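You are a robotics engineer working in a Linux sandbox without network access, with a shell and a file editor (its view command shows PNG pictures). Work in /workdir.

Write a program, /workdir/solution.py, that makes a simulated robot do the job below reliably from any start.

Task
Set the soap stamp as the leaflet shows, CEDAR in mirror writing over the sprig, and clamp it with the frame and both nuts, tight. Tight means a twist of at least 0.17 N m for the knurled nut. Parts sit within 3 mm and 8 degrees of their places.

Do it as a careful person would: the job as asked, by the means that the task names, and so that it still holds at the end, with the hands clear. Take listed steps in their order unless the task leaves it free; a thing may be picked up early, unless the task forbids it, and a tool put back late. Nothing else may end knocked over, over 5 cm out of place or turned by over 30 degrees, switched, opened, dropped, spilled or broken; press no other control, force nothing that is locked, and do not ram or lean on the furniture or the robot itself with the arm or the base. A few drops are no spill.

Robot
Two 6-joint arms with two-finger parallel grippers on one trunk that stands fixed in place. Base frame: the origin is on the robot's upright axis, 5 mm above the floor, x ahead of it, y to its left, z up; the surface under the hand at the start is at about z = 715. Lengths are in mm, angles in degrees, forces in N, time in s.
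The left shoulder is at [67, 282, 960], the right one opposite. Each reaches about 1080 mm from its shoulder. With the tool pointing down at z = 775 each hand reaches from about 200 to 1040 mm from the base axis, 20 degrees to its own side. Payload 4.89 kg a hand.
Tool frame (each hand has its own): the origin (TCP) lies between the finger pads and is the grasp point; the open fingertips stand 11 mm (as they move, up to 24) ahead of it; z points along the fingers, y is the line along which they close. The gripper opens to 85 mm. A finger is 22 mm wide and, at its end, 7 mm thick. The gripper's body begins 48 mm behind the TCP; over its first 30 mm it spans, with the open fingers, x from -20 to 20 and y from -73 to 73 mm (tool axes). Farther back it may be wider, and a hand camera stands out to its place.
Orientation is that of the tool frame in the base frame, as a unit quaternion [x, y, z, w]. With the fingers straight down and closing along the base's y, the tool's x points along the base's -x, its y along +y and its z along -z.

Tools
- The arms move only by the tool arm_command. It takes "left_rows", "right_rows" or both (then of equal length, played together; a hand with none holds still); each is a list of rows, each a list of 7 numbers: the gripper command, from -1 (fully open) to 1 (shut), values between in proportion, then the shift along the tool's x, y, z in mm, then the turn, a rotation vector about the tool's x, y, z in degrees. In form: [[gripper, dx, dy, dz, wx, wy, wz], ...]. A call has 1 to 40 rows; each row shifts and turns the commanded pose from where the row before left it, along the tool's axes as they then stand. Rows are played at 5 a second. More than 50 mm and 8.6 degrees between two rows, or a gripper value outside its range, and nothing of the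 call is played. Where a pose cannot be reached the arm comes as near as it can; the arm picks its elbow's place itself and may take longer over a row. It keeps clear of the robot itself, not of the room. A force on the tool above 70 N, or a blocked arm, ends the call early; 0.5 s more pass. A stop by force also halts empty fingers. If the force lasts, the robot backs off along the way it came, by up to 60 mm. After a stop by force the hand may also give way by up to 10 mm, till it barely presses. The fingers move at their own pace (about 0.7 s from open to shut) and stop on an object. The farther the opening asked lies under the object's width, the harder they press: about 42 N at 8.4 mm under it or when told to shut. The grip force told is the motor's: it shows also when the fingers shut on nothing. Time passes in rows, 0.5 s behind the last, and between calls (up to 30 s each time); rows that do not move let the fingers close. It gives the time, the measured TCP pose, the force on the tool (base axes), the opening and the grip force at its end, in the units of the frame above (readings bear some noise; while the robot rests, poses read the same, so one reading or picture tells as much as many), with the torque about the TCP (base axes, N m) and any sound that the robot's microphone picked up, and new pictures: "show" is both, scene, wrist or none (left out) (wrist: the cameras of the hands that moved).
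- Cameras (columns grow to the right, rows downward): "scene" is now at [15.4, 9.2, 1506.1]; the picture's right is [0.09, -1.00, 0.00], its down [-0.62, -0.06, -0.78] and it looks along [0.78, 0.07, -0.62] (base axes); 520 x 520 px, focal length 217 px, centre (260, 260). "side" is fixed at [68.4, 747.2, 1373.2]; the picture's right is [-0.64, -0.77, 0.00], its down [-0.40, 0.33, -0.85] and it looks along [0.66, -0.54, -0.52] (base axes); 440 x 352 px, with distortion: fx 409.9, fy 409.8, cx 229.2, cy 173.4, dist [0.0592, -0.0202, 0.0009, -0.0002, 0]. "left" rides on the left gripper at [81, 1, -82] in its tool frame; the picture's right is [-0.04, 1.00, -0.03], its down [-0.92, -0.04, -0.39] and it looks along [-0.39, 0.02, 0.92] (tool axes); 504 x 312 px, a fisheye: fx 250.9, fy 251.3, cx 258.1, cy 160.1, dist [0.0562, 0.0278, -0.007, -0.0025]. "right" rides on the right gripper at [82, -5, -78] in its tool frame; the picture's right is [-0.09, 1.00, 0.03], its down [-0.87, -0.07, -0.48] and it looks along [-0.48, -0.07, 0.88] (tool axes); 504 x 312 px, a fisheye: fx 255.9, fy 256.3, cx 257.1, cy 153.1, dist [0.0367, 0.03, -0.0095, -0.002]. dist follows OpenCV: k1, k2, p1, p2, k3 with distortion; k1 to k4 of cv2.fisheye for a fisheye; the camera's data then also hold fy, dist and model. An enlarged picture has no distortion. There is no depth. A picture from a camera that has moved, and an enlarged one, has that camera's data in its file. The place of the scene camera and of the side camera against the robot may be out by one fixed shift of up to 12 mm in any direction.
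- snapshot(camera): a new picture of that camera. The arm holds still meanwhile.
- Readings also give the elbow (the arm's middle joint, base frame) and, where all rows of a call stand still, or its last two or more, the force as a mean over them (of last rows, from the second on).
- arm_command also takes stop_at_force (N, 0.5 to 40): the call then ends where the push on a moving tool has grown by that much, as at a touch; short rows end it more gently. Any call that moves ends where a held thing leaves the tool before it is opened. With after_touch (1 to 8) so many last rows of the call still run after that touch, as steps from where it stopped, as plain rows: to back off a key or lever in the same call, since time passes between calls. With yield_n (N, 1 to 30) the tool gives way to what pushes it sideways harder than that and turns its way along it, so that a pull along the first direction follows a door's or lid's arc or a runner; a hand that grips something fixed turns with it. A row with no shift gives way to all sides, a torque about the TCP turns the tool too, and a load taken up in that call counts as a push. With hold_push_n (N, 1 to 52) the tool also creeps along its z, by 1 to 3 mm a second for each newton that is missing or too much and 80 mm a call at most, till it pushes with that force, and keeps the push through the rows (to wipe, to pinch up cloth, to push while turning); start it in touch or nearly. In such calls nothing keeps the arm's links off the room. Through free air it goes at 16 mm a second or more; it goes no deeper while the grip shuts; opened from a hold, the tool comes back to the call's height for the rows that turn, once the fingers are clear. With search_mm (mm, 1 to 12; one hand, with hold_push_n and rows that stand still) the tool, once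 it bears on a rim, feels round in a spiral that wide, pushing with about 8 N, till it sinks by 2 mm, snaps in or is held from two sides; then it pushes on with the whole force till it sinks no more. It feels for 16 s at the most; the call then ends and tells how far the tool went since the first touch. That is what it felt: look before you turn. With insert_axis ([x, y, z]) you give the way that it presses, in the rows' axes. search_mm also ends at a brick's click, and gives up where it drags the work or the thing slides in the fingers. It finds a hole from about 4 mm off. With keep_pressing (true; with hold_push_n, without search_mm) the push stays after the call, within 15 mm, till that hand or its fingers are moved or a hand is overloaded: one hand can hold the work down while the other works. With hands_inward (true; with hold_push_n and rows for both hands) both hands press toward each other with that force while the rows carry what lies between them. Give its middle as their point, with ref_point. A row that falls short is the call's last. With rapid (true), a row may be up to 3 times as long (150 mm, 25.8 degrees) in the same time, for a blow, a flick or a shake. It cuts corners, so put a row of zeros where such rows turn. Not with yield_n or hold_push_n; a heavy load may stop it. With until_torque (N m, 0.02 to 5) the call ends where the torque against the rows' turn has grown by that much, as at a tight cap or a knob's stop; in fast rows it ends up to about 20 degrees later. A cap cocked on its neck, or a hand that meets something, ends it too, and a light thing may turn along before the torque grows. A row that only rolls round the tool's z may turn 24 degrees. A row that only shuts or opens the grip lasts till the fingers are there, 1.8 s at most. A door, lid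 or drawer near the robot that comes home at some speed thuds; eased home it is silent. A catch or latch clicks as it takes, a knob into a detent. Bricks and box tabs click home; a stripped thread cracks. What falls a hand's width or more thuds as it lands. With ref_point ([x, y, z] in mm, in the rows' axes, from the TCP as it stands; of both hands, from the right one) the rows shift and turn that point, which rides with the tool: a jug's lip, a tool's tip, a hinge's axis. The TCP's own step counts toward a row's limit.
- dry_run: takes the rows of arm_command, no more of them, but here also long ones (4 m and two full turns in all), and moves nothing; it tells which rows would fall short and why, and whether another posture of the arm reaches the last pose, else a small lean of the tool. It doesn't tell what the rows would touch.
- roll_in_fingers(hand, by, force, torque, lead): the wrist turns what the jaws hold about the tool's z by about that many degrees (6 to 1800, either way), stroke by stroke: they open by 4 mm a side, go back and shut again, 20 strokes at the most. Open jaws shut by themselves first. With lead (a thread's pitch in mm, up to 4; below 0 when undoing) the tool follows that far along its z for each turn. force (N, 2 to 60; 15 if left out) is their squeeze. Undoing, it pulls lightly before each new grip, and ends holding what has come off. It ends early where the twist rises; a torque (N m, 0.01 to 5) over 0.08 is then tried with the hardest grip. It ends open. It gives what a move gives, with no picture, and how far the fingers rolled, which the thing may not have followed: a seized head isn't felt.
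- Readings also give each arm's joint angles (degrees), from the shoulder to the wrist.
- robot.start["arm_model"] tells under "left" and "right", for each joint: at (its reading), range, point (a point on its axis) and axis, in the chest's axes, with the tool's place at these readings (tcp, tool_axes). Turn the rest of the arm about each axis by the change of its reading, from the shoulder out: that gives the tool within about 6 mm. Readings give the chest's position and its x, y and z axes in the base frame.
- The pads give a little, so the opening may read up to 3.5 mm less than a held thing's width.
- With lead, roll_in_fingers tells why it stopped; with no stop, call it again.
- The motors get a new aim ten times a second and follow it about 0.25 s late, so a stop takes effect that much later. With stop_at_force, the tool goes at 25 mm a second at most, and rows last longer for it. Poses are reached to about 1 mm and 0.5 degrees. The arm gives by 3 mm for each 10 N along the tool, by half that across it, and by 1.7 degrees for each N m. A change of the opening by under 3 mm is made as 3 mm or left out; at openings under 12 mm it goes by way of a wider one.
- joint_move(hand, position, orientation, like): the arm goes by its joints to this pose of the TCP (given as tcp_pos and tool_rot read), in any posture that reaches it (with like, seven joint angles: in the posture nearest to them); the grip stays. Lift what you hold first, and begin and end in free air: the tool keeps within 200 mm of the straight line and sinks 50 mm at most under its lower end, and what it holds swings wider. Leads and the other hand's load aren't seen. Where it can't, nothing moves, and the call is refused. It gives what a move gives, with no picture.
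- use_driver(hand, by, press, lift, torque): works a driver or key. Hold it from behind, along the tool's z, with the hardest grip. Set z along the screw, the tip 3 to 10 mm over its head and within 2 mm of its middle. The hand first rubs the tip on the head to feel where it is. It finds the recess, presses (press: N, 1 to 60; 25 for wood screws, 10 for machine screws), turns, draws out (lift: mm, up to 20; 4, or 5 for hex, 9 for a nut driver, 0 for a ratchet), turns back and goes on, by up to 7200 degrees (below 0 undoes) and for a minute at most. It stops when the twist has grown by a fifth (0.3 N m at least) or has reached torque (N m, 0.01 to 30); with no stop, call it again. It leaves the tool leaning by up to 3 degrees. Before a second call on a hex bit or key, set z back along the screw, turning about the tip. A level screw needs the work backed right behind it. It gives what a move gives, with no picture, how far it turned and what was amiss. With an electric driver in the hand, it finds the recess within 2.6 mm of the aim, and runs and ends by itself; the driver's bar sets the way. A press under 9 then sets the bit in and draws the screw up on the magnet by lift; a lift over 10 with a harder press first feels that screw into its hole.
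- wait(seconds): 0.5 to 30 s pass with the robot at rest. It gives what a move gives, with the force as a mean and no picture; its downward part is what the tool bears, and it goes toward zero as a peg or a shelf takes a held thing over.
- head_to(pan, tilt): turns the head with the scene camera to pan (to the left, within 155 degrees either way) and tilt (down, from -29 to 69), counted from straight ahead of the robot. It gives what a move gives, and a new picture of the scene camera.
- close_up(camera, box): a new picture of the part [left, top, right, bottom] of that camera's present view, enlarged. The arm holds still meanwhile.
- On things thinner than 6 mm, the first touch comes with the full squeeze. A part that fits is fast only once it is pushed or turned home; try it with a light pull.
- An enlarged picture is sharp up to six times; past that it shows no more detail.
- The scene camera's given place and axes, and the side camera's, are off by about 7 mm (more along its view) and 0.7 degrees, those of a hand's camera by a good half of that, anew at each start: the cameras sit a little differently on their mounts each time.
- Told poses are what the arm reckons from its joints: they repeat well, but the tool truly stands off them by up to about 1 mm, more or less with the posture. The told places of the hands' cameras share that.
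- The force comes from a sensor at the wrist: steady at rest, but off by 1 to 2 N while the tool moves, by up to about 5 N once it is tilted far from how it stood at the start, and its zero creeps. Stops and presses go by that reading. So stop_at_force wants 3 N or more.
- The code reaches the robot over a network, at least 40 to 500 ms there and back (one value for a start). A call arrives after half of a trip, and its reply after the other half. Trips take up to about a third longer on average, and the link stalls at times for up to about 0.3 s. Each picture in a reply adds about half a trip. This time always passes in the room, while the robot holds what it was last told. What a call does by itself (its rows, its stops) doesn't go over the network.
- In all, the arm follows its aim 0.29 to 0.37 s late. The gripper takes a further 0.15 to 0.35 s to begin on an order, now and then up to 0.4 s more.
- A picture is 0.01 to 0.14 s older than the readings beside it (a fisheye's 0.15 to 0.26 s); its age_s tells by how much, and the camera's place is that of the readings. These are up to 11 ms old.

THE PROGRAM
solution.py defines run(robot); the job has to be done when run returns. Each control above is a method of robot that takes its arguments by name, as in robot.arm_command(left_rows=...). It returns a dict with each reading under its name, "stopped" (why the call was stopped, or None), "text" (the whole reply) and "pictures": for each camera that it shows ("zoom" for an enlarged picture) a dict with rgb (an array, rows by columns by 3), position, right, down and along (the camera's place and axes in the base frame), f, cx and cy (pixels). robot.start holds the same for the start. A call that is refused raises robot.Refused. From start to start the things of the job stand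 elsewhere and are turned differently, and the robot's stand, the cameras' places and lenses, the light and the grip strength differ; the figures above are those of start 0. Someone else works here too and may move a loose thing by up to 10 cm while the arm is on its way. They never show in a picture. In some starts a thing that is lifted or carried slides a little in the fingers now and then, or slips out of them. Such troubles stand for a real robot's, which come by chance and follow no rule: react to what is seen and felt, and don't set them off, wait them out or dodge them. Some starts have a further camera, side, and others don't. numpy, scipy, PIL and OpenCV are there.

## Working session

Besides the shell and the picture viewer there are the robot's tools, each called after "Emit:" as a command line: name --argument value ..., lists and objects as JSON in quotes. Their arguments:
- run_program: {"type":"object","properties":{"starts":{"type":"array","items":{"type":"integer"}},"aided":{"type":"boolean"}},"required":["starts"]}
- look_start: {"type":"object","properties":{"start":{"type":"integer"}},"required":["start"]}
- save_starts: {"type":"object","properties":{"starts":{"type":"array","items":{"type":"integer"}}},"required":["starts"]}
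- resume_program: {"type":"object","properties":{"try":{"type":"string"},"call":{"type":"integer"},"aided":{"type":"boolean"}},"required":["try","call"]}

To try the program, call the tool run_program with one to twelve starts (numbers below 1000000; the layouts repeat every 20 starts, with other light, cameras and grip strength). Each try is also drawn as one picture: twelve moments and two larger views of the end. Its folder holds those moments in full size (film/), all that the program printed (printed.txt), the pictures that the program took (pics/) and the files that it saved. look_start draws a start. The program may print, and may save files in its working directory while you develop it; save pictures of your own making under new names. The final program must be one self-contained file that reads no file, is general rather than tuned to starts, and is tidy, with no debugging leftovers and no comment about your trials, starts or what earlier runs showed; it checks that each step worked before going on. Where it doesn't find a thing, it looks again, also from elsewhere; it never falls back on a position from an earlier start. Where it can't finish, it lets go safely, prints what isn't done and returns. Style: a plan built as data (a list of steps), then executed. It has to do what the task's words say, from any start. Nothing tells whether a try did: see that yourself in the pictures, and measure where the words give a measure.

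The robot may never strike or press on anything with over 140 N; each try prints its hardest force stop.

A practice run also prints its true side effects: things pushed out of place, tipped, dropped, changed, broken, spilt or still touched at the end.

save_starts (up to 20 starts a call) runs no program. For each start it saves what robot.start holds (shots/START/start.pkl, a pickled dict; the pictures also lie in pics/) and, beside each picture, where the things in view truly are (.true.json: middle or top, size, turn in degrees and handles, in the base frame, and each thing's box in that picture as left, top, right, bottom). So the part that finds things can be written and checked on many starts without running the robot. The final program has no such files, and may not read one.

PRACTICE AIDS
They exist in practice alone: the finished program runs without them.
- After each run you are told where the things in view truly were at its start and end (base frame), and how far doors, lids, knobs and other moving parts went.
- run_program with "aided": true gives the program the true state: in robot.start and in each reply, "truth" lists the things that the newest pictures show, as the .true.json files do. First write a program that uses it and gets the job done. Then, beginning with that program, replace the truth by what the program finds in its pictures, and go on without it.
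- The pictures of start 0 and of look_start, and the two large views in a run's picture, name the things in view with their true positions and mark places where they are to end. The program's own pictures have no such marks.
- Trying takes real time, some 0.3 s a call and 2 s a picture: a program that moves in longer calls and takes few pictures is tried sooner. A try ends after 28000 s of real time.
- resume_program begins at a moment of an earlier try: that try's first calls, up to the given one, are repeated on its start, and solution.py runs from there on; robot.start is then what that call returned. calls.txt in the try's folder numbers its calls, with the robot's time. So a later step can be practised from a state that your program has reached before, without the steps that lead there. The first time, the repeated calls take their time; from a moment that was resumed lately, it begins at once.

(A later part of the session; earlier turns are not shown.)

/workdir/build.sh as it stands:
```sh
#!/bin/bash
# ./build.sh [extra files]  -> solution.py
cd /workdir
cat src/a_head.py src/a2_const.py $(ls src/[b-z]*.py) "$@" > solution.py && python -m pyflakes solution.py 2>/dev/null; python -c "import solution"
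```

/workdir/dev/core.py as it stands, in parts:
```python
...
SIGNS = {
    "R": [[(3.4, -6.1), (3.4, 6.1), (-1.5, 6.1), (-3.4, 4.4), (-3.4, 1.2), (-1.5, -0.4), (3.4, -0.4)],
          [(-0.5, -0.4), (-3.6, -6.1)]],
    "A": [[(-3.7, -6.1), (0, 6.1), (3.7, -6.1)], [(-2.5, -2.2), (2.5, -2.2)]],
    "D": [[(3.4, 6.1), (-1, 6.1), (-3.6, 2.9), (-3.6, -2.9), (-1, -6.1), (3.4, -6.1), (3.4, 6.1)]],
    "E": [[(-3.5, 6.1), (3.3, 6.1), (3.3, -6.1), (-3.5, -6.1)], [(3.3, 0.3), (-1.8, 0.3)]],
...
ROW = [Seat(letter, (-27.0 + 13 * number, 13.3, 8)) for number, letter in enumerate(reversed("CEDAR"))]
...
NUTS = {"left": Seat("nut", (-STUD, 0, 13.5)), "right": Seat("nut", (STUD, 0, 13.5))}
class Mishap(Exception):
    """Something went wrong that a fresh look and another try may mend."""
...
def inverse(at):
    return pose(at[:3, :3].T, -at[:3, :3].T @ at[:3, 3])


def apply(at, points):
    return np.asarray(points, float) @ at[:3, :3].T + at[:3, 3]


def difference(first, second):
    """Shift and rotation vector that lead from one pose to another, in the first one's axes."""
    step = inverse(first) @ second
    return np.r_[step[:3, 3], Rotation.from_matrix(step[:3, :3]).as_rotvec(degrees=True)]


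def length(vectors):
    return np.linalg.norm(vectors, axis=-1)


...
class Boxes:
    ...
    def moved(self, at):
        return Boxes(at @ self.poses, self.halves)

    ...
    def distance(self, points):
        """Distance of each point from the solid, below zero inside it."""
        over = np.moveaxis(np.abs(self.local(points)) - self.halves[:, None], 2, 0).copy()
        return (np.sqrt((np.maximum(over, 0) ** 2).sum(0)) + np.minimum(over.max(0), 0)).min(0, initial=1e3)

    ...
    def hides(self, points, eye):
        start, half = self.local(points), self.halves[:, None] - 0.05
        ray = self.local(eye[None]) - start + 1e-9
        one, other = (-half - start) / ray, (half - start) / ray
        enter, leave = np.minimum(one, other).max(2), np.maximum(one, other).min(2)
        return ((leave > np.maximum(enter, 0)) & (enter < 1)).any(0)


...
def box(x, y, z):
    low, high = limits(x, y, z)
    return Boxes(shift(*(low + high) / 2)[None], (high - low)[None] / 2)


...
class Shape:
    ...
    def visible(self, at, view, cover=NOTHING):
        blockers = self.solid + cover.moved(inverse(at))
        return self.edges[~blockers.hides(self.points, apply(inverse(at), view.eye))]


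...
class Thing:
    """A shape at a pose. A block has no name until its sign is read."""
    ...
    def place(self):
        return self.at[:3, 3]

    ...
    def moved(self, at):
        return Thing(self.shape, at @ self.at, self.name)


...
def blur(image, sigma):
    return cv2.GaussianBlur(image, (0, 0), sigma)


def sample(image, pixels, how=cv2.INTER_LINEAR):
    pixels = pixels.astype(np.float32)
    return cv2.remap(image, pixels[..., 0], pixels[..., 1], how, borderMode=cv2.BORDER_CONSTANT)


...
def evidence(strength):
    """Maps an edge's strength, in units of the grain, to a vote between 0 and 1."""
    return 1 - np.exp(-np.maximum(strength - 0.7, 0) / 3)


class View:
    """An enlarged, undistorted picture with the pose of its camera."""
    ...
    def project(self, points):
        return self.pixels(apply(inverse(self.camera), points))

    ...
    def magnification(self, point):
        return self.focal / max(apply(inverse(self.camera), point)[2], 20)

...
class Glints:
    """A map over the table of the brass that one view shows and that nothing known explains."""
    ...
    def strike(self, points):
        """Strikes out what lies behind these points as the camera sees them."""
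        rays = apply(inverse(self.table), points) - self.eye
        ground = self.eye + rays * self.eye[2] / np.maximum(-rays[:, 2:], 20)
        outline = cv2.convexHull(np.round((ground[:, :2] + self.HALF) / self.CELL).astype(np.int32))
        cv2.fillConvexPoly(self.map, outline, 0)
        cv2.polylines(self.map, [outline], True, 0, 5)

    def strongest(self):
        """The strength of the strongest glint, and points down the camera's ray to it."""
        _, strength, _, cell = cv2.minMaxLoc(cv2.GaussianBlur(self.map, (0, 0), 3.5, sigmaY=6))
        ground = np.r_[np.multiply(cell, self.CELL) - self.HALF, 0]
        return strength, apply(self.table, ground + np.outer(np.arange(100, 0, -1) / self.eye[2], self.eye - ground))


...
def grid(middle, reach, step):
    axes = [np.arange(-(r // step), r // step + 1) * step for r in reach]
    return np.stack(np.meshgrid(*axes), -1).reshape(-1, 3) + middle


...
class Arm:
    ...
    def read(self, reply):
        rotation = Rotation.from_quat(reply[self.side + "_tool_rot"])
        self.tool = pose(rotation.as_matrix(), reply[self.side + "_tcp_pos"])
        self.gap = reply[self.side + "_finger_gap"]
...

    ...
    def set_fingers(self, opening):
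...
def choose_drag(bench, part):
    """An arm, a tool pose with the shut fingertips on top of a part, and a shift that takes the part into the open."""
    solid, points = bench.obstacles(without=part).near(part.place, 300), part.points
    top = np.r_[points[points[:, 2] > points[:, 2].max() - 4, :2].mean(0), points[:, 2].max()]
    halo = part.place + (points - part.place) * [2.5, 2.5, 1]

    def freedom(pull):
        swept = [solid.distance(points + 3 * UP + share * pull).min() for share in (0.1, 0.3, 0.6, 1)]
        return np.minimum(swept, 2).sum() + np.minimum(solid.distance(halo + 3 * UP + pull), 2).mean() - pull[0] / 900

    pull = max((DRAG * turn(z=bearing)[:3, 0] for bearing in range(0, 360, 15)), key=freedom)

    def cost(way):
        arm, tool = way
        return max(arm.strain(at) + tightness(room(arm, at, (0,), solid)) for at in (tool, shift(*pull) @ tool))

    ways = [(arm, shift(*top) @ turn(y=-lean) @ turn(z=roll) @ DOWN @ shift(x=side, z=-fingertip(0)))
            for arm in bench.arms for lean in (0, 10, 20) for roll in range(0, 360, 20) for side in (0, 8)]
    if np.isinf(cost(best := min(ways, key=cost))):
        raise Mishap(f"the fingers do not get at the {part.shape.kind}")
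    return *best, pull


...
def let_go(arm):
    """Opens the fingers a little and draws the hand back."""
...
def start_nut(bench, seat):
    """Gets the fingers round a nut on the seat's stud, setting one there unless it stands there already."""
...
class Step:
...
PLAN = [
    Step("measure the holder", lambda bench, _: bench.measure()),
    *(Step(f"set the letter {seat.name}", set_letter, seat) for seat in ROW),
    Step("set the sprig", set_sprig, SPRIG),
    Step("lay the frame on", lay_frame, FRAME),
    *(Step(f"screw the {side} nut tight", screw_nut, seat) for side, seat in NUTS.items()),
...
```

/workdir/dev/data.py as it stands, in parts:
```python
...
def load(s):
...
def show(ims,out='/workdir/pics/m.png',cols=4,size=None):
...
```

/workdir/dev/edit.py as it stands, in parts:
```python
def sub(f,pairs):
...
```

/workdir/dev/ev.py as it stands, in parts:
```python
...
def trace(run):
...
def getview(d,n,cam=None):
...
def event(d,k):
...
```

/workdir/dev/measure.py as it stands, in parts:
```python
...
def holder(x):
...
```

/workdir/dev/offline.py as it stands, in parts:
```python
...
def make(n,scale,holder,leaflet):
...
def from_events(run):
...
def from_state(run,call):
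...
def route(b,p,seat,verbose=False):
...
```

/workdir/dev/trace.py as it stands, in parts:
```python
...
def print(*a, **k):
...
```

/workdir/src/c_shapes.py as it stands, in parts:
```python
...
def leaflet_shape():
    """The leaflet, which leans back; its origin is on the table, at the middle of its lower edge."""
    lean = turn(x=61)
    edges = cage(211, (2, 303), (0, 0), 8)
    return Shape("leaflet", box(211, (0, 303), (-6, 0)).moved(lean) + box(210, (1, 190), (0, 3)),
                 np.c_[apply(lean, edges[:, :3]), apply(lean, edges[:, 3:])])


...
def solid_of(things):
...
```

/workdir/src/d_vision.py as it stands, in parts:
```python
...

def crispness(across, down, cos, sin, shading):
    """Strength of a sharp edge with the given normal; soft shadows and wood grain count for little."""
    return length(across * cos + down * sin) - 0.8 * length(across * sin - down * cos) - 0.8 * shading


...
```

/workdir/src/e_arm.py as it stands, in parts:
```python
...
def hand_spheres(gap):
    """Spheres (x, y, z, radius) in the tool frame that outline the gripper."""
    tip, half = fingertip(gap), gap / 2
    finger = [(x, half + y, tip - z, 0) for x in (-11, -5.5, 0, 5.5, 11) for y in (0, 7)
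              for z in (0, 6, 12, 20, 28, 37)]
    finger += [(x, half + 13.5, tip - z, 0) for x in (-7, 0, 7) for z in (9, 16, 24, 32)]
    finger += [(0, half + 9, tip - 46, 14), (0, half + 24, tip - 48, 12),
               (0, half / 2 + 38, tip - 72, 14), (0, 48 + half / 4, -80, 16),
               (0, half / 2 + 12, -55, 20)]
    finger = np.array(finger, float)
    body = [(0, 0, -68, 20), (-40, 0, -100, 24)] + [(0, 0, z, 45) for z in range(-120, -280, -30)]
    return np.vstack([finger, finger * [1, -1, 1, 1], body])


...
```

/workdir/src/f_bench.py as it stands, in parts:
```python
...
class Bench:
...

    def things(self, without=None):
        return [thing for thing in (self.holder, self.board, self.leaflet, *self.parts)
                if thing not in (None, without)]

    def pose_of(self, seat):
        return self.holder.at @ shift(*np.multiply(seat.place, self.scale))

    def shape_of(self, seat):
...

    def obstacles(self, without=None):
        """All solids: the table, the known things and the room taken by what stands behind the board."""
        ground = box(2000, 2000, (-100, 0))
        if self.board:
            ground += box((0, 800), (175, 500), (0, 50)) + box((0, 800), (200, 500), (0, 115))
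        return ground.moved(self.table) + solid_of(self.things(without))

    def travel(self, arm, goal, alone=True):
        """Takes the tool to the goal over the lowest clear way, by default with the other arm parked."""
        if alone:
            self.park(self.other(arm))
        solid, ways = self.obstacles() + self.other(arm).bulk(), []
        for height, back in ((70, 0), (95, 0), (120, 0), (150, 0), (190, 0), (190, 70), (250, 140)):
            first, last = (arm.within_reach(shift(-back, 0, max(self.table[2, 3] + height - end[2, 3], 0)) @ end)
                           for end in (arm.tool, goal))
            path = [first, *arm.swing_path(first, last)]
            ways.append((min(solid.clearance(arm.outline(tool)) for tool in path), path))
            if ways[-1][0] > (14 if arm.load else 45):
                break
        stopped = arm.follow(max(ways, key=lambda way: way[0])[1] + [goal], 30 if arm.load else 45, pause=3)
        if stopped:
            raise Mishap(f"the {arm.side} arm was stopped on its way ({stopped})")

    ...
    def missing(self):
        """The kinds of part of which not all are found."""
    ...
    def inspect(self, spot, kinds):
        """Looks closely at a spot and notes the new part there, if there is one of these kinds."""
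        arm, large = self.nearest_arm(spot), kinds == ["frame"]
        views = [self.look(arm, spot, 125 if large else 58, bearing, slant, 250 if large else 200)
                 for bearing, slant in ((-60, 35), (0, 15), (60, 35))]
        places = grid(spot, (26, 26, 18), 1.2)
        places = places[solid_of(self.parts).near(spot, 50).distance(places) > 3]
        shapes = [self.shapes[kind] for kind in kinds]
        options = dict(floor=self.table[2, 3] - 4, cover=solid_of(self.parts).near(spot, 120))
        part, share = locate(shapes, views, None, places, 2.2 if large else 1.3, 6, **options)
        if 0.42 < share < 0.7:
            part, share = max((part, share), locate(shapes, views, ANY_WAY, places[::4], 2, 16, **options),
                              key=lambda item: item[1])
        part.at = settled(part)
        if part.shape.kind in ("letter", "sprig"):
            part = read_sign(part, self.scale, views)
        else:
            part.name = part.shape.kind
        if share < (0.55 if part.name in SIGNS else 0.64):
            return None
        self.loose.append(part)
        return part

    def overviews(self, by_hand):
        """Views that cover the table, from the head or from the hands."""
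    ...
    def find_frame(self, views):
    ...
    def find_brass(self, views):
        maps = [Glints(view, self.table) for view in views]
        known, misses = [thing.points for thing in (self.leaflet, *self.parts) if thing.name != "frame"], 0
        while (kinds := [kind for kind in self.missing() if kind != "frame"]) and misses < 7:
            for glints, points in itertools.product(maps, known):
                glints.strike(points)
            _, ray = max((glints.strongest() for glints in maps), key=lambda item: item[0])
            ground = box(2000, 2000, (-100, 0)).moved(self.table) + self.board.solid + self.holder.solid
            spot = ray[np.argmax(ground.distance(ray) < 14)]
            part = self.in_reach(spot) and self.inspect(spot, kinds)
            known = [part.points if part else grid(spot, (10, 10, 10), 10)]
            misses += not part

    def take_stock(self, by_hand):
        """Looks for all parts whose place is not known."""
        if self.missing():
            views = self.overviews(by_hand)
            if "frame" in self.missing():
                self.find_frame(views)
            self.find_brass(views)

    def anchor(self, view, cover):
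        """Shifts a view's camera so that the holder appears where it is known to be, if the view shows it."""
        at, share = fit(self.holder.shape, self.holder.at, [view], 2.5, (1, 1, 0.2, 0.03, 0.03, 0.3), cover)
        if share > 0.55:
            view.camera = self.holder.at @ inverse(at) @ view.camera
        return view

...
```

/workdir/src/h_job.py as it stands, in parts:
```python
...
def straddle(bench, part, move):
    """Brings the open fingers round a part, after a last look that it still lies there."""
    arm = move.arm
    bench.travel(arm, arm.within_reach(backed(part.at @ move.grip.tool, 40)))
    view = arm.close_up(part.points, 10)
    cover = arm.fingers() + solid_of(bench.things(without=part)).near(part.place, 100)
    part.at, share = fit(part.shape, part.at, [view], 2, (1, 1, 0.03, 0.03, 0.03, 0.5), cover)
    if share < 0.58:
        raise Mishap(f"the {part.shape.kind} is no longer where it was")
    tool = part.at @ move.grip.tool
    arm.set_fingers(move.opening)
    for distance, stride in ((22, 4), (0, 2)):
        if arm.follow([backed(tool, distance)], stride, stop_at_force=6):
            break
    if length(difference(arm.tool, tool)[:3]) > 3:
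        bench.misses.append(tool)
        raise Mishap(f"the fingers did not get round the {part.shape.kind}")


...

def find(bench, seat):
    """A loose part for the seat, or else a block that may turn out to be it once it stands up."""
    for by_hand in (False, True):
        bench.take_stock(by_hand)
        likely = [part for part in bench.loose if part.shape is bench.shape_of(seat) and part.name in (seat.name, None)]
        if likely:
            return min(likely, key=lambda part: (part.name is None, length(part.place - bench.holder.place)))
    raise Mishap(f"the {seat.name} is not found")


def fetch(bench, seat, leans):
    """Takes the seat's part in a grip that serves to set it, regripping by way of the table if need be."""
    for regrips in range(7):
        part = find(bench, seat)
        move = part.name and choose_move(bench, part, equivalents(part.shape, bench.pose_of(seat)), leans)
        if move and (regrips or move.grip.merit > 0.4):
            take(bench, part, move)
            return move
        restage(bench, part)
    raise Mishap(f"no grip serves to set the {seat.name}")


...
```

View /workdir/pics/m.png

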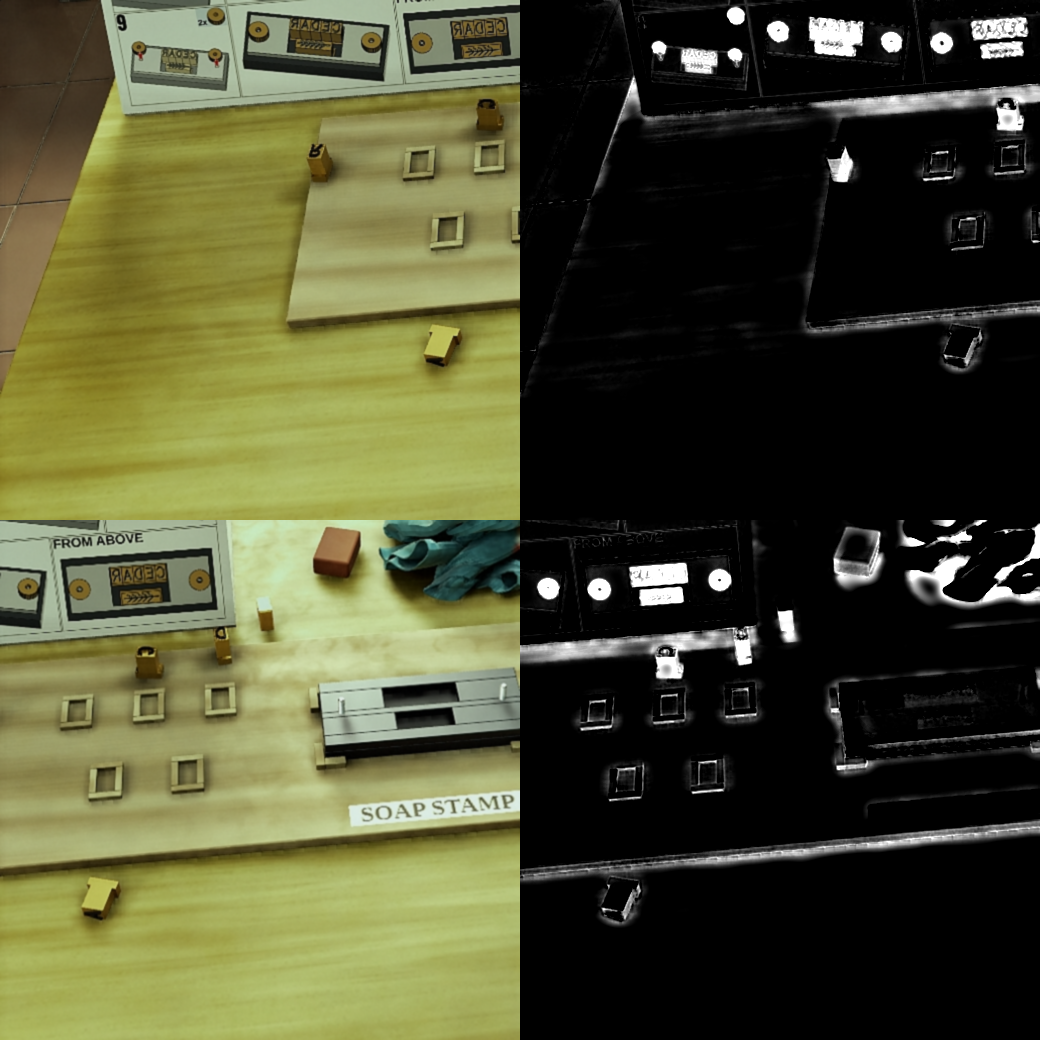

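```bash
cd /workdir/dev && ls ../runs/014_start119; cat > gl_collect.py <<'E'
from ev import *
from offline import *
out={}
for f in sorted(glob.glob('/workdir/runs/01[0124]_*/trace.pkl')):
    run=f.split('/')[-2]; d=trace(run); ev=d['events']
    try: b=from_events(run)
    except Exception as e: print(run,'skip',e); continue
    k=[i for i,e in enumerate(ev) if e['kind']=='leaflet' and e['who']=='lay_out'][1]
    n0=ev[k]['views'][1][0]+1
    pics=d['pics'][n0:n0+4]
    if run=='014_start119': b.loose.append(Thing(b.shapes['letter'],ev[73]['at'],'letter'))
    print(run,len(b.loose),[p['call'] for p in pics],end='; ')
    out[run]=dict(pics=pics,scale=b.scale,holder=b.holder.at,leaflet=b.leaflet.at,loose=[(t.shape.kind,t.at) for t in b.loose])
pickle.dump(out,open('gl.pkl','wb'))
E
python gl_collect.py
```

```text
calls.txt
film
film.png
pics
printed.txt
solution.py
trace.pkl
trace.txt
010_start0 9 [41, 42, 43, 44]; 010_start5 9 [41, 42, 43, 44]; 011_start1 9 [41, 42, 43, 44]; 011_start10 9 [41, 42, 43, 44]; 011_start11 9 [41, 42, 43, 44]; 011_start13 9 [41, 42, 43, 44]; 011_start17 9 [41, 42, 43, 44]; 011_start18 9 [41, 42, 43, 44]; 011_start19 9 [41, 42, 43, 44]; 011_start2 9 [41, 42, 43, 44]; 011_start3 9 [41, 42, 43, 44]; 011_start6 9 [41, 42, 43, 44]; 011_start7 9 [41, 42, 43, 44]; 011_start8 9 [41, 42, 43, 44]; 012_start20 9 [41, 42, 43, 44]; 012_start24 9 [41, 42, 43, 44]; 012_start25 9 [42, 43, 44, 45]; 012_start26 9 [41, 42, 43, 44]; 012_start28 9 [41, 42, 43, 44]; 012_start29 9 [41, 42, 43, 44]; 012_start30 9 [41, 42, 43, 44]; 012_start31 9 [41, 42, 43, 44]; 012_start37 9 [41, 42, 43, 44]; 012_start41 9 [41, 42, 43, 44]; 012_start47 9 [41, 42, 43, 44]; 012_start53 9 [41, 42, 43, 44]; 014_start100 9 [41, 42, 43, 44]; 014_start101 9 [41, 42, 43, 44]; 014_start102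 9 [41, 42, 43, 44]; 014_start103 9 [41, 42, 43, 44]; 014_start107 9 [41, 42, 43, 44]; 014_start109 9 [41, 42, 43, 44]; 014_start112 9 [41, 42, 43, 44]; 014_start114 9 [41, 42, 43, 44]; 014_start115 9 [41, 42, 43, 44]; 014_start116 9 [41, 42, 43, 44]; 014_start118 9 [41, 42, 43, 44]; 014_start119 9 [41, 42, 43, 44]; 
```

```bash
cd /workdir/dev && cat > gl.py <<'E'
from ev import *
from offline import *
import core
D=pickle.load(open('gl.pkl','rb'))
def bench(run):
    r=D[run]; b=make(int(run.split('start')[1]),r['scale'],r['holder'],r['leaflet'])
    parts=[Thing(b.shapes[k],at,k) for k,at in r['loose']]
    return b,parts,[getview(r,n) for n in range(4)]
def sim(run,verbose=False):
    b,parts,views=bench(run); left=[p for p in parts if p.name!='frame']
    maps=[Glints(v,b.table) for v in views]; known=[b.leaflet.points]; miss=0; weakest=9; false=[]
    while miss<25 and (left or not false):
        for g,p in itertools.product(maps,known): g.strike(p)
        s,ray=max((g.strongest() for g in maps),key=lambda i:i[0])
        ground=box(2000,2000,(-100,0)).moved(b.table)+b.board.solid+b.holder.solid
        spot=ray[np.argmax(ground.distance(ray)<14)]
        near=[p for p in left if np.abs(p.place-spot)[:2].max()<28]
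        if near:
            p=min(near,key=lambda p:length(p.place-spot)); left.remove(p); known=[p.points]; weakest=(s,p.name,apply(inverse(b.table),p.place).round())
        else:
            known=[grid(spot,(10,10,10),10)]; miss+=bool(left); false.append((s,apply(inverse(b.table),spot).round()))
    return run,miss,len(left),weakest,false[0]
if __name__=='__main__':
    from multiprocessing import Pool
    res=Pool(2).map(sim,list(D))
    for r,m,l,w,f in sorted(res,key=lambda r:r[3][0]/r[4][0])[:12]: print(r,'miss',m,'left',l,'weak %.2f'%w[0],w[1],w[2],'false %.2f'%f[0],f[1])
    print('total',sum(r[1] for r in res))
E
time python gl.py
```

```text
014_start112 miss 4 left 0 weak 0.27 sprig [417. -33.  16.] false 0.77 [403. -65.  24.]
014_start119 miss 15 left 0 weak 0.17 letter [-267. -147.    6.] false 0.43 [ 79. 159.  13.]
012_start31 miss 4 left 0 weak 0.22 letter [-160.  108.   26.] false 0.40 [ 78. 161.  13.]
014_start118 miss 25 left 1 weak 0.45 nut [250.  -8.  17.] false 0.70 [-237.  111.   25.]
010_start0 miss 2 left 0 weak 0.44 nut [450. -44.   5.] false 0.62 [-98. 166.  13.]
011_start11 miss 2 left 0 weak 0.26 letter [-160.  108.   27.] false 0.35 [ 78. 159.  13.]
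014_start107 miss 1 left 0 weak 0.40 nut [293. -13.  16.] false 0.44 [-44. 170.  13.]
011_start6 miss 1 left 0 weak 0.35 letter [-313.  110.   27.] false 0.38 [ 76. 155.  13.]
014_start116 miss 1 left 0 weak 0.30 nut [367. -50.  17.] false 0.32 [ 81. 163.  13.]
012_start25 miss 2 left 0 weak 0.31 nut [ 296. -130.    5.] false 0.33 [ 77. 158.  14.]
012_start20 miss 1 left 0 weak 0.39 letter [-197.  114.   28.] false 0.39 [ 77. 162.  13.]
012_start53 miss 1 left 0 weak 0.47 nut [418. -17.   6.] false 0.47 [ 76. 149.  14.]
total 59
real	0m12.784s
user	0m23.358s
sys	0m1.104s
```

```bash
cd /workdir/dev && cat > gl2.py <<'E'
from gl import *
import gl
def mk(k,g0,g1):
    def brass(self, zoom):
        red, green, blue = np.moveaxis(self.rgb, 2, 0)
        yellow = np.minimum(red, green)
        tints = np.clip(80 + 160 * np.dstack([(yellow - blue) / (yellow + 12), (red - green) / (red + 12)]), 0, 255)
        around = np.dstack([cv2.medianBlur(tints[...,i].astype(np.uint8), 2 * int(30 * zoom) + 1) for i in (0,1)])
        yellower, redder = np.moveaxis(tints - around, 2, 0)
        gate = np.clip(((tints[...,0]-80)/160-g0)/(g1-g0),0,1)
        sharp = blur(evidence(length(np.hypot(*self.slopes)) - self.shading), 5 * zoom)
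        return np.clip((yellower + k*gate*np.maximum(redder,0)) / 40, 0, 1) * np.clip((sharp - 0.1) / 0.2, 0, 1)
    return brass
from multiprocessing import Pool
for a in ((1,.4,.6),(2,.4,.6),(2,.5,.65),(3,.5,.65)):
    View.brass=mk(*a)
    res=Pool(2).map(sim,list(D)); print(a,'total',sum(r[1] for r in res))
    for r,m,l,w,f in sorted(res,key=lambda r:r[3][0]/r[4][0])[:5]: print('  ',r,'miss',m,'left',l,'weak %.2f'%w[0],w[1],w[2],'false %.2f'%f[0],f[1])
E
sed -i 's/np.abs(p.place-spot)\[:2\].max()<28/(np.abs(p.place-spot)[:2]<[34,26]).all()/' gl.py; python gl2.py; cat > t13.py <<'E'
from gl import *
ims=[]
for run in ('012_start31','014_start116'):
    b,parts,views=bench(run)
    v=views[1 if '31' in run else 3]
    ims+=[v.rgb,np.dstack([v.brass(min(v.magnification(b.holder.place),3))*255]*3),views[2].rgb]
show(ims,cols=3,size=420)
E
python t13.py
```

```text
(1, 0.4, 0.6) total 21
   012_start31 miss 5 left 0 weak 0.24 letter [-160.  108.   26.] false 0.40 [ 78. 161.  13.]
   010_start0 miss 2 left 0 weak 0.45 nut [259. -17.  17.] false 0.62 [-98. 166.  13.]
   014_start119 miss 4 left 0 weak 0.32 letter [-267. -147.    6.] false 0.43 [ 79. 159.  13.]
   011_start11 miss 2 left 0 weak 0.26 letter [-160.  108.   27.] false 0.35 [ 78. 159.  13.]
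   014_start107 miss 1 left 0 weak 0.41 nut [293. -13.  16.] false 0.45 [-44. 170.  13.]
(2, 0.4, 0.6) total 20
   012_start31 miss 5 left 0 weak 0.24 letter [-160.  108.   26.] false 0.40 [ 78. 161.  13.]
   010_start0 miss 2 left 0 weak 0.45 nut [259. -17.  17.] false 0.62 [-98. 166.  13.]
   011_start11 miss 2 left 0 weak 0.26 letter [-160.  108.   27.] false 0.35 [ 78. 159.  13.]
   014_start119 miss 3 left 0 weak 0.35 nut [201. -87.  16.] false 0.43 [ 79. 159.  13.]
   014_start107 miss 1 left 0 weak 0.41 nut [293. -13.  16.] false 0.45 [-46. 170.  13.]
(2, 0.5, 0.65) total 18
   012_start31 miss 4 left 0 weak 0.23 letter [-160.  108.   26.] false 0.40 [ 78. 161.  13.]
   010_start0 miss 2 left 0 weak 0.44 nut [450. -44.   5.] false 0.62 [-98. 166.  13.]
   014_start119 miss 2 left 0 weak 0.32 letter [-267. -147.    6.] false 0.43 [ 79. 159.  13.]
   011_start11 miss 2 left 0 weak 0.26 letter [-160.  108.   27.] false 0.35 [ 78. 159.  13.]
   014_start107 miss 1 left 0 weak 0.40 nut [293. -13.  16.] false 0.44 [-44. 170.  13.]
(3, 0.5, 0.65) total 18
   012_start31 miss 4 left 0 weak 0.23 letter [-160.  108.   26.] false 0.40 [ 78. 161.  13.]
   010_start0 miss 2 left 0 weak 0.44 nut [450. -44.   5.] false 0.62 [-98. 166.  13.]
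   011_start11 miss 2 left 0 weak 0.26 letter [-160.  108.   27.] false 0.35 [ 78. 159.  13.]
   014_start119 miss 2 left 0 weak 0.34 nut [201. -87.  16.] false 0.43 [ 79. 159.  13.]
   014_start107 miss 1 left 0 weak 0.40 nut [293. -13.  16.] false 0.44 [-44. 170.  13.]
```

View /workdir/pics/m.png

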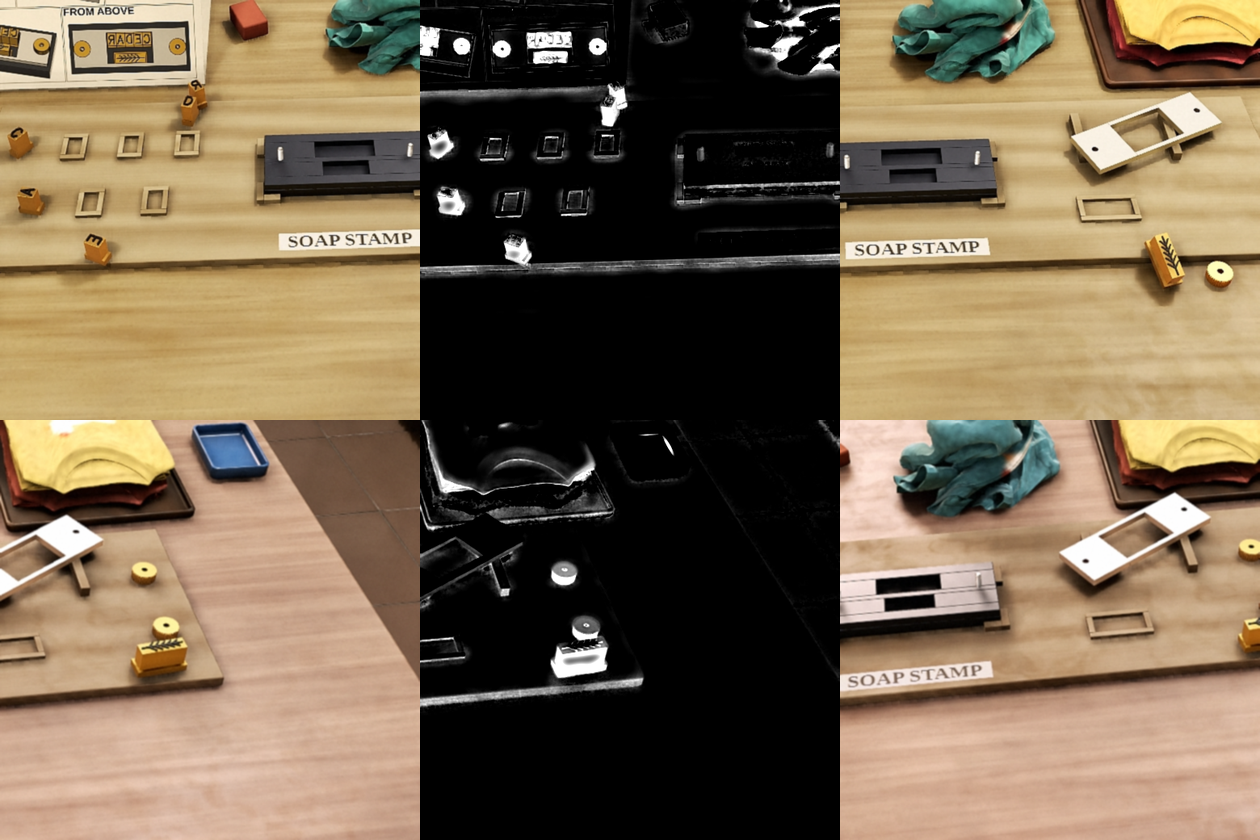

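```bash
cd /workdir/dev && cat > t14.py <<'E'
from ev import *
from offline import *
def one(f):
    run=f.split('/')[-2]; d=trace(run); out=[]
    b=from_events(run); fixed=box(2000,2000,(-100,0)).moved(b.table)+b.board.solid+b.holder.solid
    for k,e in enumerate(d['events']):
        if e['who']!='inspect' or e['share']<0.45: continue
        sh,at,views,cover,e=event(d,k)
        vis=np.mean([len(sh.visible(at,v,cover))/len(sh.visible(at,v)) for v in views])
        pts=apply(at,sh.points); pen=(fixed+cover).distance(pts).min()
        inner=apply(at,sh.points*0.7); t=[]
        for v in views:
            p=inner[~cover.hides(inner,v.eye)] if len(cover.poses) else inner
            if len(p):
                c=sample(v.rgb,v.project(p)[None])[0]; y=c[:,:2].min(1); t+=list((y-c[:,2])/(y+12))
        out.append((run,k,e['kind'],e['share'],vis,pen,np.median(t),difference(b.holder.at,at)[:3].round()))
    return out
from multiprocessing import Pool
R=sum(Pool(2).map(one,sorted(glob.glob('/workdir/runs/01[0124]_*/trace.pkl'))),[])
pickle.dump(R,open('insp.pkl','wb')); print(len(R))
for r in sorted(R,key=lambda r:r[3]):
    if r[3]<0.7 or r[4]<0.85 or abs(r[5])>1.5: print(r[0],r[1],r[2],'%.2f vis %.2f pen %.1f tint %.2f'%r[3:7],r[7])
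good=[r for r in R if r[3]>=.7 and r[2]!='frame']; print(np.percentile([r[6] for r in good],[0,1,10,50]))
E
time python t14.py
```

```text
828
011_start1 237 sprig 0.45 vis 1.00 pen -12.0 tint 0.50 [ 263. -133.  -28.]
011_start1 162 nut 0.46 vis 1.00 pen 7.3 tint -0.39 [101. 182. -13.]
011_start1 216 sprig 0.46 vis 1.00 pen -12.7 tint 0.50 [ 263. -133.  -29.]
010_start5 130 letter 0.47 vis 1.00 pen -5.6 tint 0.25 [-294.   43.  -19.]
010_start5 117 letter 0.47 vis 1.00 pen -9.0 tint -0.06 [-76. -19.  -4.]
010_start5 140 letter 0.47 vis 1.00 pen -9.5 tint -0.05 [-76. -20.  -5.]
011_start1 163 nut 0.48 vis 1.00 pen -2.3 tint -0.23 [ 84. 181. -21.]
012_start41 19 nut 0.48 vis 1.00 pen -4.7 tint 0.56 [ 264. -126.  -22.]
011_start1 242 sprig 0.49 vis 0.96 pen -6.8 tint 0.30 [198. -55. -24.]
011_start6 33 letter 0.49 vis 1.00 pen 0.7 tint 0.46 [393. -52.  -5.]
010_start5 133 letter 0.49 vis 1.00 pen -5.7 tint 0.24 [-266.  -38.  -21.]
010_start5 113 letter 0.49 vis 1.00 pen -6.7 tint -0.08 [-74. -16.  11.]
010_start5 132 letter 0.50 vis 1.00 pen -5.7 tint 0.25 [-267.  -38.  -19.]
011_start1 73 sprig 0.50 vis 1.00 pen -1.8 tint 0.49 [ 260. -135.  -10.]
011_start1 80 nut 0.51 vis 1.00 pen -2.5 tint -0.22 [ 84. 181. -22.]
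010_start5 110 letter 0.51 vis 1.00 pen -5.6 tint 0.23 [-268.  -39.  -18.]
011_start1 17 sprig 0.52 vis 1.00 pen -14.0 tint 0.50 [ 262. -132.  -30.]
012_start41 155 sprig 0.52 vis 1.00 pen -1.7 tint 0.53 [ 260. -135.   -9.]
014_start101 17 sprig 0.52 vis 1.00 pen 0.2 tint 0.50 [ 261. -136.   -8.]
012_start31 24 letter 0.52 vis 0.22 pen -3.6 tint nan [302.  49.  -9.]
012_start41 101 sprig 0.53 vis 1.00 pen -2.1 tint 0.53 [ 260. -134.  -10.]
011_start1 226 sprig 0.53 vis 0.96 pen -5.8 tint 0.30 [199. -56. -23.]
010_start5 136 letter 0.53 vis 1.00 pen -5.7 tint -0.08 [-67. -30.  -6.]
012_start41 133 sprig 0.53 vis 1.00 pen -2.3 tint 0.53 [ 260. -134.  -10.]
010_start5 120 letter 0.53 vis 0.43 pen -5.6 tint nan [284.  71. -14.]
011_start6 16 letter 0.54 vis 1.00 pen 0.2 tint 0.47 [393. -52.  -6.]
010_start5 145 letter 0.54 vis 1.00 pen 3.1 tint -0.03 [341. 173. -12.]
010_start5 119 letter 0.54 vis 0.22 pen -5.7 tint nan [290.  72. -16.]
014_start119 68 letter 0.55 vis 0.32 pen -5.5 tint 0.44 [270.  33. -18.]
010_start5 131 letter 0.55 vis 1.00 pen -5.6 tint 0.24 [-296.   42.  -17.]
010_start5 141 letter 0.55 vis 1.00 pen -5.7 tint -0.05 [-67. -30.  -5.]
010_start5 118 letter 0.56 vis 1.00 pen -5.6 tint -0.04 [-67. -30.  -5.]
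010_start5 108 letter 0.57 vis 1.00 pen -5.6 tint 0.24 [-297.   42.  -17.]
011_start1 243 sprig 0.59 vis 0.96 pen -13.7 tint 0.31 [207. -53. -30.]
014_start119 50 letter 0.59 vis 0.45 pen -5.4 tint 0.44 [279.  28. -17.]
012_start41 144 sprig 0.59 vis 1.00 pen -1.5 tint 0.53 [ 263. -136.  -10.]
011_start1 143 sprig 0.60 vis 0.23 pen -5.7 tint 0.33 [192. -18. -22.]
011_start1 227 sprig 0.63 vis 0.96 pen -5.9 tint 0.31 [205. -56. -23.]
011_start1 217 sprig 0.63 vis 1.00 pen -19.8 tint 0.49 [ 264. -130.  -32.]
011_start1 238 sprig 0.63 vis 1.00 pen -18.7 tint 0.49 [ 263. -130.  -31.]
011_start1 134 sprig 0.64 vis 1.00 pen -18.7 tint 0.50 [ 263. -130.  -31.]
012_start41 112 sprig 0.64 vis 1.00 pen -1.0 tint 0.53 [ 263. -136.  -10.]
011_start1 18 sprig 0.65 vis 1.00 pen -19.0 tint 0.50 [ 263. -130.  -31.]
014_start118 124 letter 0.65 vis 1.00 pen -0.1 tint 0.59 [-255.   54.   -7.]
014_start119 49 letter 0.66 vis 0.21 pen -5.6 tint 0.42 [278.  36. -12.]
014_start118 55 letter 0.69 vis 1.00 pen -0.9 tint 0.48 [ -60. -220.  -25.]
014_start118 54 letter 0.69 vis 1.00 pen -0.9 tint 0.48 [ -60. -220.  -25.]
010_start0 15 letter 0.70 vis 1.00 pen -0.1 tint 0.66 [-227.   76.   -4.]
014_start118 125 letter 0.70 vis 1.00 pen 0.0 tint 0.59 [-254.   54.   -6.]
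010_start0 16 letter 0.70 vis 1.00 pen -0.1 tint 0.66 [-227.   76.   -4.]
011_start17 15 letter 0.72 vis 1.00 pen -1.7 tint 0.53 [-172.   43.   -4.]
014_start107 14 frame 0.74 vis 1.00 pen -1.5 tint 0.23 [235.  47.  -5.]
012_start30 18 nut 0.75 vis 1.00 pen -1.8 tint 0.57 [ 374. -126.  -20.]
014_start107 75 frame 0.76 vis 1.00 pen -1.6 tint 0.23 [235.  47.  -5.]
011_start8 15 letter 0.78 vis 1.00 pen -2.1 tint 0.48 [-172.   43.   -4.]
012_start41 135 letter 0.79 vis 1.00 pen -1.7 tint 0.53 [  4. -52. -15.]
012_start41 114 letter 0.79 vis 1.00 pen -1.5 tint 0.53 [  4. -52. -14.]
012_start41 92 letter 0.79 vis 1.00 pen -1.6 tint 0.53 [  4. -52. -15.]
012_start41 146 letter 0.79 vis 1.00 pen -1.7 tint 0.53 [  4. -52. -14.]
012_start53 86 sprig 0.79 vis 1.00 pen -2.2 tint 0.57 [195. -51.  -2.]
012_start41 157 letter 0.80 vis 1.00 pen -1.6 tint 0.53 [  4. -52. -14.]
012_start28 21 letter 0.82 vis 1.00 pen -1.6 tint 0.60 [-172.   43.   -4.]
012_start37 52 letter 0.83 vis 1.00 pen -2.0 tint 0.49 [-188. -135.  -26.]
012_start53 69 sprig 0.85 vis 1.00 pen -2.3 tint 0.56 [195. -51.  -3.]
012_start26 14 frame 0.86 vis 1.00 pen -1.6 tint 0.26 [238.  21.  -8.]
012_start53 16 sprig 0.86 vis 1.00 pen -1.9 tint 0.55 [195. -51.  -3.]
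011_start13 15 sprig 0.87 vis 1.00 pen -1.5 tint 0.56 [195. -51.  -3.]
012_start37 30 letter 0.87 vis 1.00 pen -2.0 tint 0.61 [-172.   43.   -4.]
012_start53 53 sprig 0.87 vis 1.00 pen -2.1 tint 0.56 [195. -51.  -3.]
012_start37 45 letter 0.88 vis 1.00 pen -2.1 tint 0.61 [-172.   43.   -4.]
012_start37 15 letter 0.89 vis 1.00 pen -2.1 tint 0.61 [-172.   43.   -4.]
012_start53 52 letter 0.89 vis 1.00 pen -1.7 tint 0.55 [-129.   57.  -14.]
[0.06 0.16 0.32 0.5 ]
numpy/_core/fromnumeric.py:3860: RuntimeWarning: Mean of empty slice.
  return _methods._mean(a, axis=axis, dtype=dtype,
numpy/_core/_methods.py:144: RuntimeWarning: invalid value encountered in scalar divide
  ret = ret.dtype.type(ret / rcount)

real	0m44.402s
user	1m23.019s
sys	0m2.612s
```

```bash
cd /workdir/dev && cat edit.py && cat > /tmp/e.py <<'E'
import sys; sys.path.insert(0,'/workdir/dev')
from edit import sub
sub('src/d_vision.py',[(('    def brass(self, zoom):','def crispness'),'''    def brass(self, zoom):
        """How much each pixel looks like brass: a warmer yellow than its surroundings, near sharp edges."""
        def excess(tint):
            level = np.clip(80 + 160 * tint, 0, 255)
            return (level - cv2.medianBlur(level.astype(np.uint8), 2 * int(30 * zoom) + 1)) / 40

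        red, green, blue = np.moveaxis(self.rgb + 12, 2, 0)
        yellowness, redness = 1 - blue / np.minimum(red, green), 1 - green / red
        warmth = excess(yellowness) + np.maximum(excess(redness), 0) * np.clip((yellowness - 0.5) / 0.075, 0, 2)
        sharp = blur(evidence(length(np.hypot(*self.slopes)) - self.shading), 5 * zoom)
        return np.clip(warmth, 0, 1) * np.clip((sharp - 0.1) / 0.2, 0, 1)


''')])
sub('src/c_shapes.py',[('box(211, (0, 303), (-6, 0))','box(211, (0, 303), (-6, 8))')])
sub('src/e_arm.py',[('for y in (0, 7)\n','for y in (0, 3.5, 7)\n')])
sub('src/f_bench.py',[('grid(spot, (26, 26, 18), 1.2)','grid(spot, (32, 25, 18), 1.2)'),
('''        if share < (0.55 if part.name in SIGNS else 0.64):
''','''        sunk = (self.ground() + solid_of(self.parts)).distance(part.points).min() < -4
        if sunk or share < (0.55 if part.name in SIGNS else 0.64):
'''),
(('    def obstacles(self','    def travel('),'''    def ground(self):
        """The solid on which parts may lie: table, board and holder."""
        return box(2000, 2000, (-100, 0)).moved(self.table) + solid_of(filter(None, (self.board, self.holder)))

    def obstacles(self, without=None):
        """All solids: the ground, the parts, the leaflet and the room taken by what else stands behind the board."""
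        solid = self.ground() + solid_of(part for part in self.parts if part is not without)
        if self.leaflet:
            clutter = box((0, 800), (175, 500), (0, 50)) + box((0, 800), (200, 500), (0, 115))
            solid += self.leaflet.solid + clutter.moved(self.table)
        return solid

'''),
(('    def things(self','    def pose_of('),''),
('''            ground = box(2000, 2000, (-100, 0)).moved(self.table) + self.board.solid + self.holder.solid
            spot = ray[np.argmax(ground.distance(ray) < 14)]
''','''            spot = ray[np.argmax(self.ground().distance(ray) < 14)]
'''),
(('    def take_stock(','    def anchor('),'''    def take_stock(self):
        """Looks for all parts whose place is not known: from the head and, if need be, from the hands."""
        for by_hand in (False, True):
            if self.missing():
                views = self.overviews(by_hand)
                if "frame" in self.missing():
                    self.find_frame(views)
                self.find_brass(views)

'''),
])
sub('src/h_job.py',[('solid_of(bench.things(without=part)).near','bench.obstacles(without=part).near'),
(('def find(bench','def fetch('),'''def find(bench, seat):
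    """A loose part for the seat, or else a block that may turn out to be it once it stands up."""
    def likely():
        return [part for part in bench.loose if part.shape is bench.shape_of(seat) and part.name in (seat.name, None)]

    if not likely():
        bench.take_stock()
    if not likely():
        raise Mishap(f"the {seat.name} is not found")
    return min(likely(), key=lambda part: (part.name is None, length(part.place - bench.holder.place)))


''')])
E
cd /workdir && python /tmp/e.py && grep -n "things(" src/*.py; sed -n '/def brass/,/^class Glints/p' src/d_vision.py; cd dev; python gl.py | tail -4; cat t9.py
```

```text
def sub(f,pairs):
    f='/workdir/'+f
    s=open(f).read()
    for a,b in pairs:
        if isinstance(a,tuple):
            i=s.index(a[0]); j=s.index(a[1],i) if a[1] else len(s); s=s[:i]+b+s[j:]
        else:
            assert a in s,(f,a); s=s.replace(a,b)
    open(f,'w').write(s)
    def brass(self, zoom):
        """How much each pixel looks like brass: a warmer yellow than its surroundings, near sharp edges."""
        def excess(tint):
            level = np.clip(80 + 160 * tint, 0, 255)
            return (level - cv2.medianBlur(level.astype(np.uint8), 2 * int(30 * zoom) + 1)) / 40

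        red, green, blue = np.moveaxis(self.rgb + 12, 2, 0)
        yellowness, redness = 1 - blue / np.minimum(red, green), 1 - green / red
        warmth = excess(yellowness) + np.maximum(excess(redness), 0) * np.clip((yellowness - 0.5) / 0.075, 0, 2)
        sharp = blur(evidence(length(np.hypot(*self.slopes)) - self.shading), 5 * zoom)
        return np.clip(warmth, 0, 1) * np.clip((sharp - 0.1) / 0.2, 0, 1)


def crispness(across, down, cos, sin, shading):
    """Strength of a sharp edge with the given normal; soft shadows and wood grain count for little."""
    return length(across * cos + down * sin) - 0.8 * length(across * sin - down * cos) - 0.8 * shading


class Glints:
012_start20 miss 1 left 0 weak 0.39 letter [-197.  114.   28.] false 0.39 [ 77. 162.  13.]
012_start53 miss 1 left 0 weak 0.47 nut [418. -17.   6.] false 0.47 [ 76. 149.  14.]
011_start3 miss 0 left 0 weak 0.42 letter [-224.  111.   28.] false 0.42 [-70. 167.  13.]
total 18
from offline import *
for run,kinds in (('011_start7',['frame','nut']),('011_start13',['frame','nut']),('011_start1',['lying','sprig','frame']),('011_start10',['nut'])):
    b=from_events(run)
    for p in list(b.loose):
        k=p.shape.kind
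        if k in kinds or ('lying' in kinds and k=='letter' and tilt(p.at)>45):
            seat={'frame':FRAME,'sprig':SPRIG,'nut':NUTS['right'],'letter':ROW[0]}[k]; fill(b,seat); t=time.time()
            print(run,k,round(tilt(p.at)),route(b,p,seat,True),'%.0fs'%(time.time()-t),flush=True)
```

```bash
cd /workdir/dev && python t9.py | cut -c1-250; python - <<'E'
from offline import *
b=from_state('014_start118',102); p=[p for p in b.loose if p.name is None and p.place[1]>150][0]; print(route(b,p,ROW[0],True))
b=from_state('014_start112',189); p=[p for p in b.loose if p.name=='E'][0]; print(route(b,p,ROW[3],True))
E
tail -2 ../runs/014_start100/calls.txt; cat > x.py <<'E'

def _tq(b, _):
    for seat in NUTS.values():
        move = start_nut(b, seat); arm = move.arm
        arm.set_fingers(0)
        def m(): return np.array(b.robot.wait(seconds=1)[arm.side + '_moment'])
        m0 = m(); a0 = arm.tool; out = []
        for i in range(14):
            arm.read(b.robot.arm_command(**{arm.side + '_rows': [[1, 0, 0, 0, 0, 0, 0.35]] + [[1, 0, 0, 0, 0, 0, 0]] * 3}))
            t = (m() - m0)[2]; out.append('%.1f:%.2f' % (difference(a0, arm.tool)[5], t))
            if abs(t) > 0.215: break
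        print('nut', ' '.join(out))
        arm.aim = arm.tool; let_go(arm)
PLAN[1:] = [Step('torque', _tq)]
PATIENCE = 1
E
cd .. && ./build.sh dev/trace.py dev/resume.py dev/x.py
```

```text
011_start7 frame 0 ['SET r [ 60.   0. -20.   0. -32.   0.] m-0.39 sp 6/12'] 1s
011_start7 nut 0 ['st0/sk0 r [  -0.   -0.  -22.   -0.   -0. -180.] m0.93 sp 50/150', 'SET l [  -0.   -0.  -22.   -0.   -0. -140.] m0.93 sp 224/18'] 13s
011_start7 nut 0 ['st0/sk0 r [ -0.   0. -22.   0.   0. 160.] m0.93 sp 55/150', 'SET l [  -0.   -0.  -22.   -0.   -0. -160.] m0.93 sp 224/18'] 7s
011_start13 frame 0 ['SET r [ 75.   0. -20.   0. -24.   0.] m-0.73 sp 97/6'] 1s
011_start13 nut 0 ['st0/sk0 r [  -0.   -0.  -21.   -0.   -0. -160.] m1.05 sp 71/169', 'SET l [  -1.   -2.  -23.   -5.   -3. -120.] m0.84 sp 199/16'] 12s
011_start13 nut 0 ['st0/sk0 r [  -0.   -0.  -21.   -0.   -0. -180.] m1.05 sp 115/169', 'SET l [  -2.   -1.  -23.   -6.   -2. -140.] m0.84 sp 199/16'] 7s
011_start1 frame 0 ['SET r [  -6.   -0.  -20.  -25.   -0. -178.] m0.56 sp 58/7'] 2s
011_start1 letter 90 ['st1/sk0 l [ 22.   0.  -7.  -0. -90.  -0.] m1.00 sp 28/193', 'st0/sk0 r [  22.    0.  -14.   87.    0. -157.] m0.75 sp 321/161', 'SET l [  -0.   -0.  -23.   -0.   -0. -180.] m1.20 sp 191/24'] 2s
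011_start1 sprig 163 ['NONE'] 6s
011_start10 nut 0 ['SET r [  -0.   -0.  -21.   -0.   -0. -140.] m1.05 sp 278/103'] 2s
011_start10 nut 90 ['st0/sk0 r [-18.   0. -17.   0.  66.   0.] m0.75 sp 436/200', 'SET r [  -0.   -0.  -22.   -0.   -0. -100.] m0.93 sp 207/103'] 13s
['st1/sk0 l [  26.    0.    7.   -0. -124.   -0.] m-0.81 sp 165/238', 'st0/sk0 r [  23.    0.  -15.   87.    0. -157.] m0.58 sp 402/263', 'SET l [ -0.  -0. -24.  -0.   0. -90.] m1.20 sp 284/74']
['SET l [  -6.   -0.  -20.   -0.   -0. -180.] m1.08 sp 73/81']
349 1393.8 s close_up
350 1400.7 s arm_command
```

Emit:
resume_program --try "014_start100" --call 350

```text
start 100: the program ran to its end; ended at 1429 s after 24 calls; force stops 0; side effects: none; picture: runs/015_start100/film.png
truly, at the start (base frame, mm): letter block middle [739.0, 313.0, 743.0], turned -144.0 degrees; letter block middle [631.0, 196.0, 743.0], turned -161.0 degrees; letter block middle [734.0, 469.0, 743.0], turned -46.0 degrees; letter block middle [623.0, 418.0, 743.0], turned 136.0 degrees; letter block middle [779.0, 285.0, 743.0], turned -27.0 degrees; sprig block middle [596.0, -144.0, 743.0], turned -85.0 degrees; clamp frame middle [753.0, -158.0, 743.0], turned 85.0 degrees; knurled nut middle [678.0, -178.0, 732.0], turned 179.0 degrees; knurled nut middle [662.0, -370.0, 721.0], turned 157.0 degrees; type holder middle [678.0, 82.0, 746.0], turned -86.0 degrees; stamp leaflet middle [894.0, 454.0, 848.0], turned -86.0 degrees; type board middle [678.0, 82.0, 727.0], turned -86.0 degrees
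truly, at the end (base frame, mm): letter block middle [692.0, 58.0, 755.0], turned -86.0 degrees; letter block middle [691.0, 71.0, 755.0], turned -87.0 degrees; letter block middle [690.0, 83.0, 755.0], turned -87.0 degrees; letter block middle [690.0, 96.0, 755.0], turned -87.0 degrees; letter block middle [689.0, 109.0, 755.0], turned -87.0 degrees; sprig block middle [662.0, 81.0, 755.0], turned -86.0 degrees; clamp frame middle [677.0, 82.0, 752.0], turned -86.0 degrees; knurled nut middle [673.0, 153.0, 761.0], turned -124.0 degrees; knurled nut middle [682.0, 11.0, 761.0], turned -122.0 degrees
measure the holder: the holder is not in sight
not done: measure the holder
not done: torque
calls 20 pictures 16 cpu 13
```

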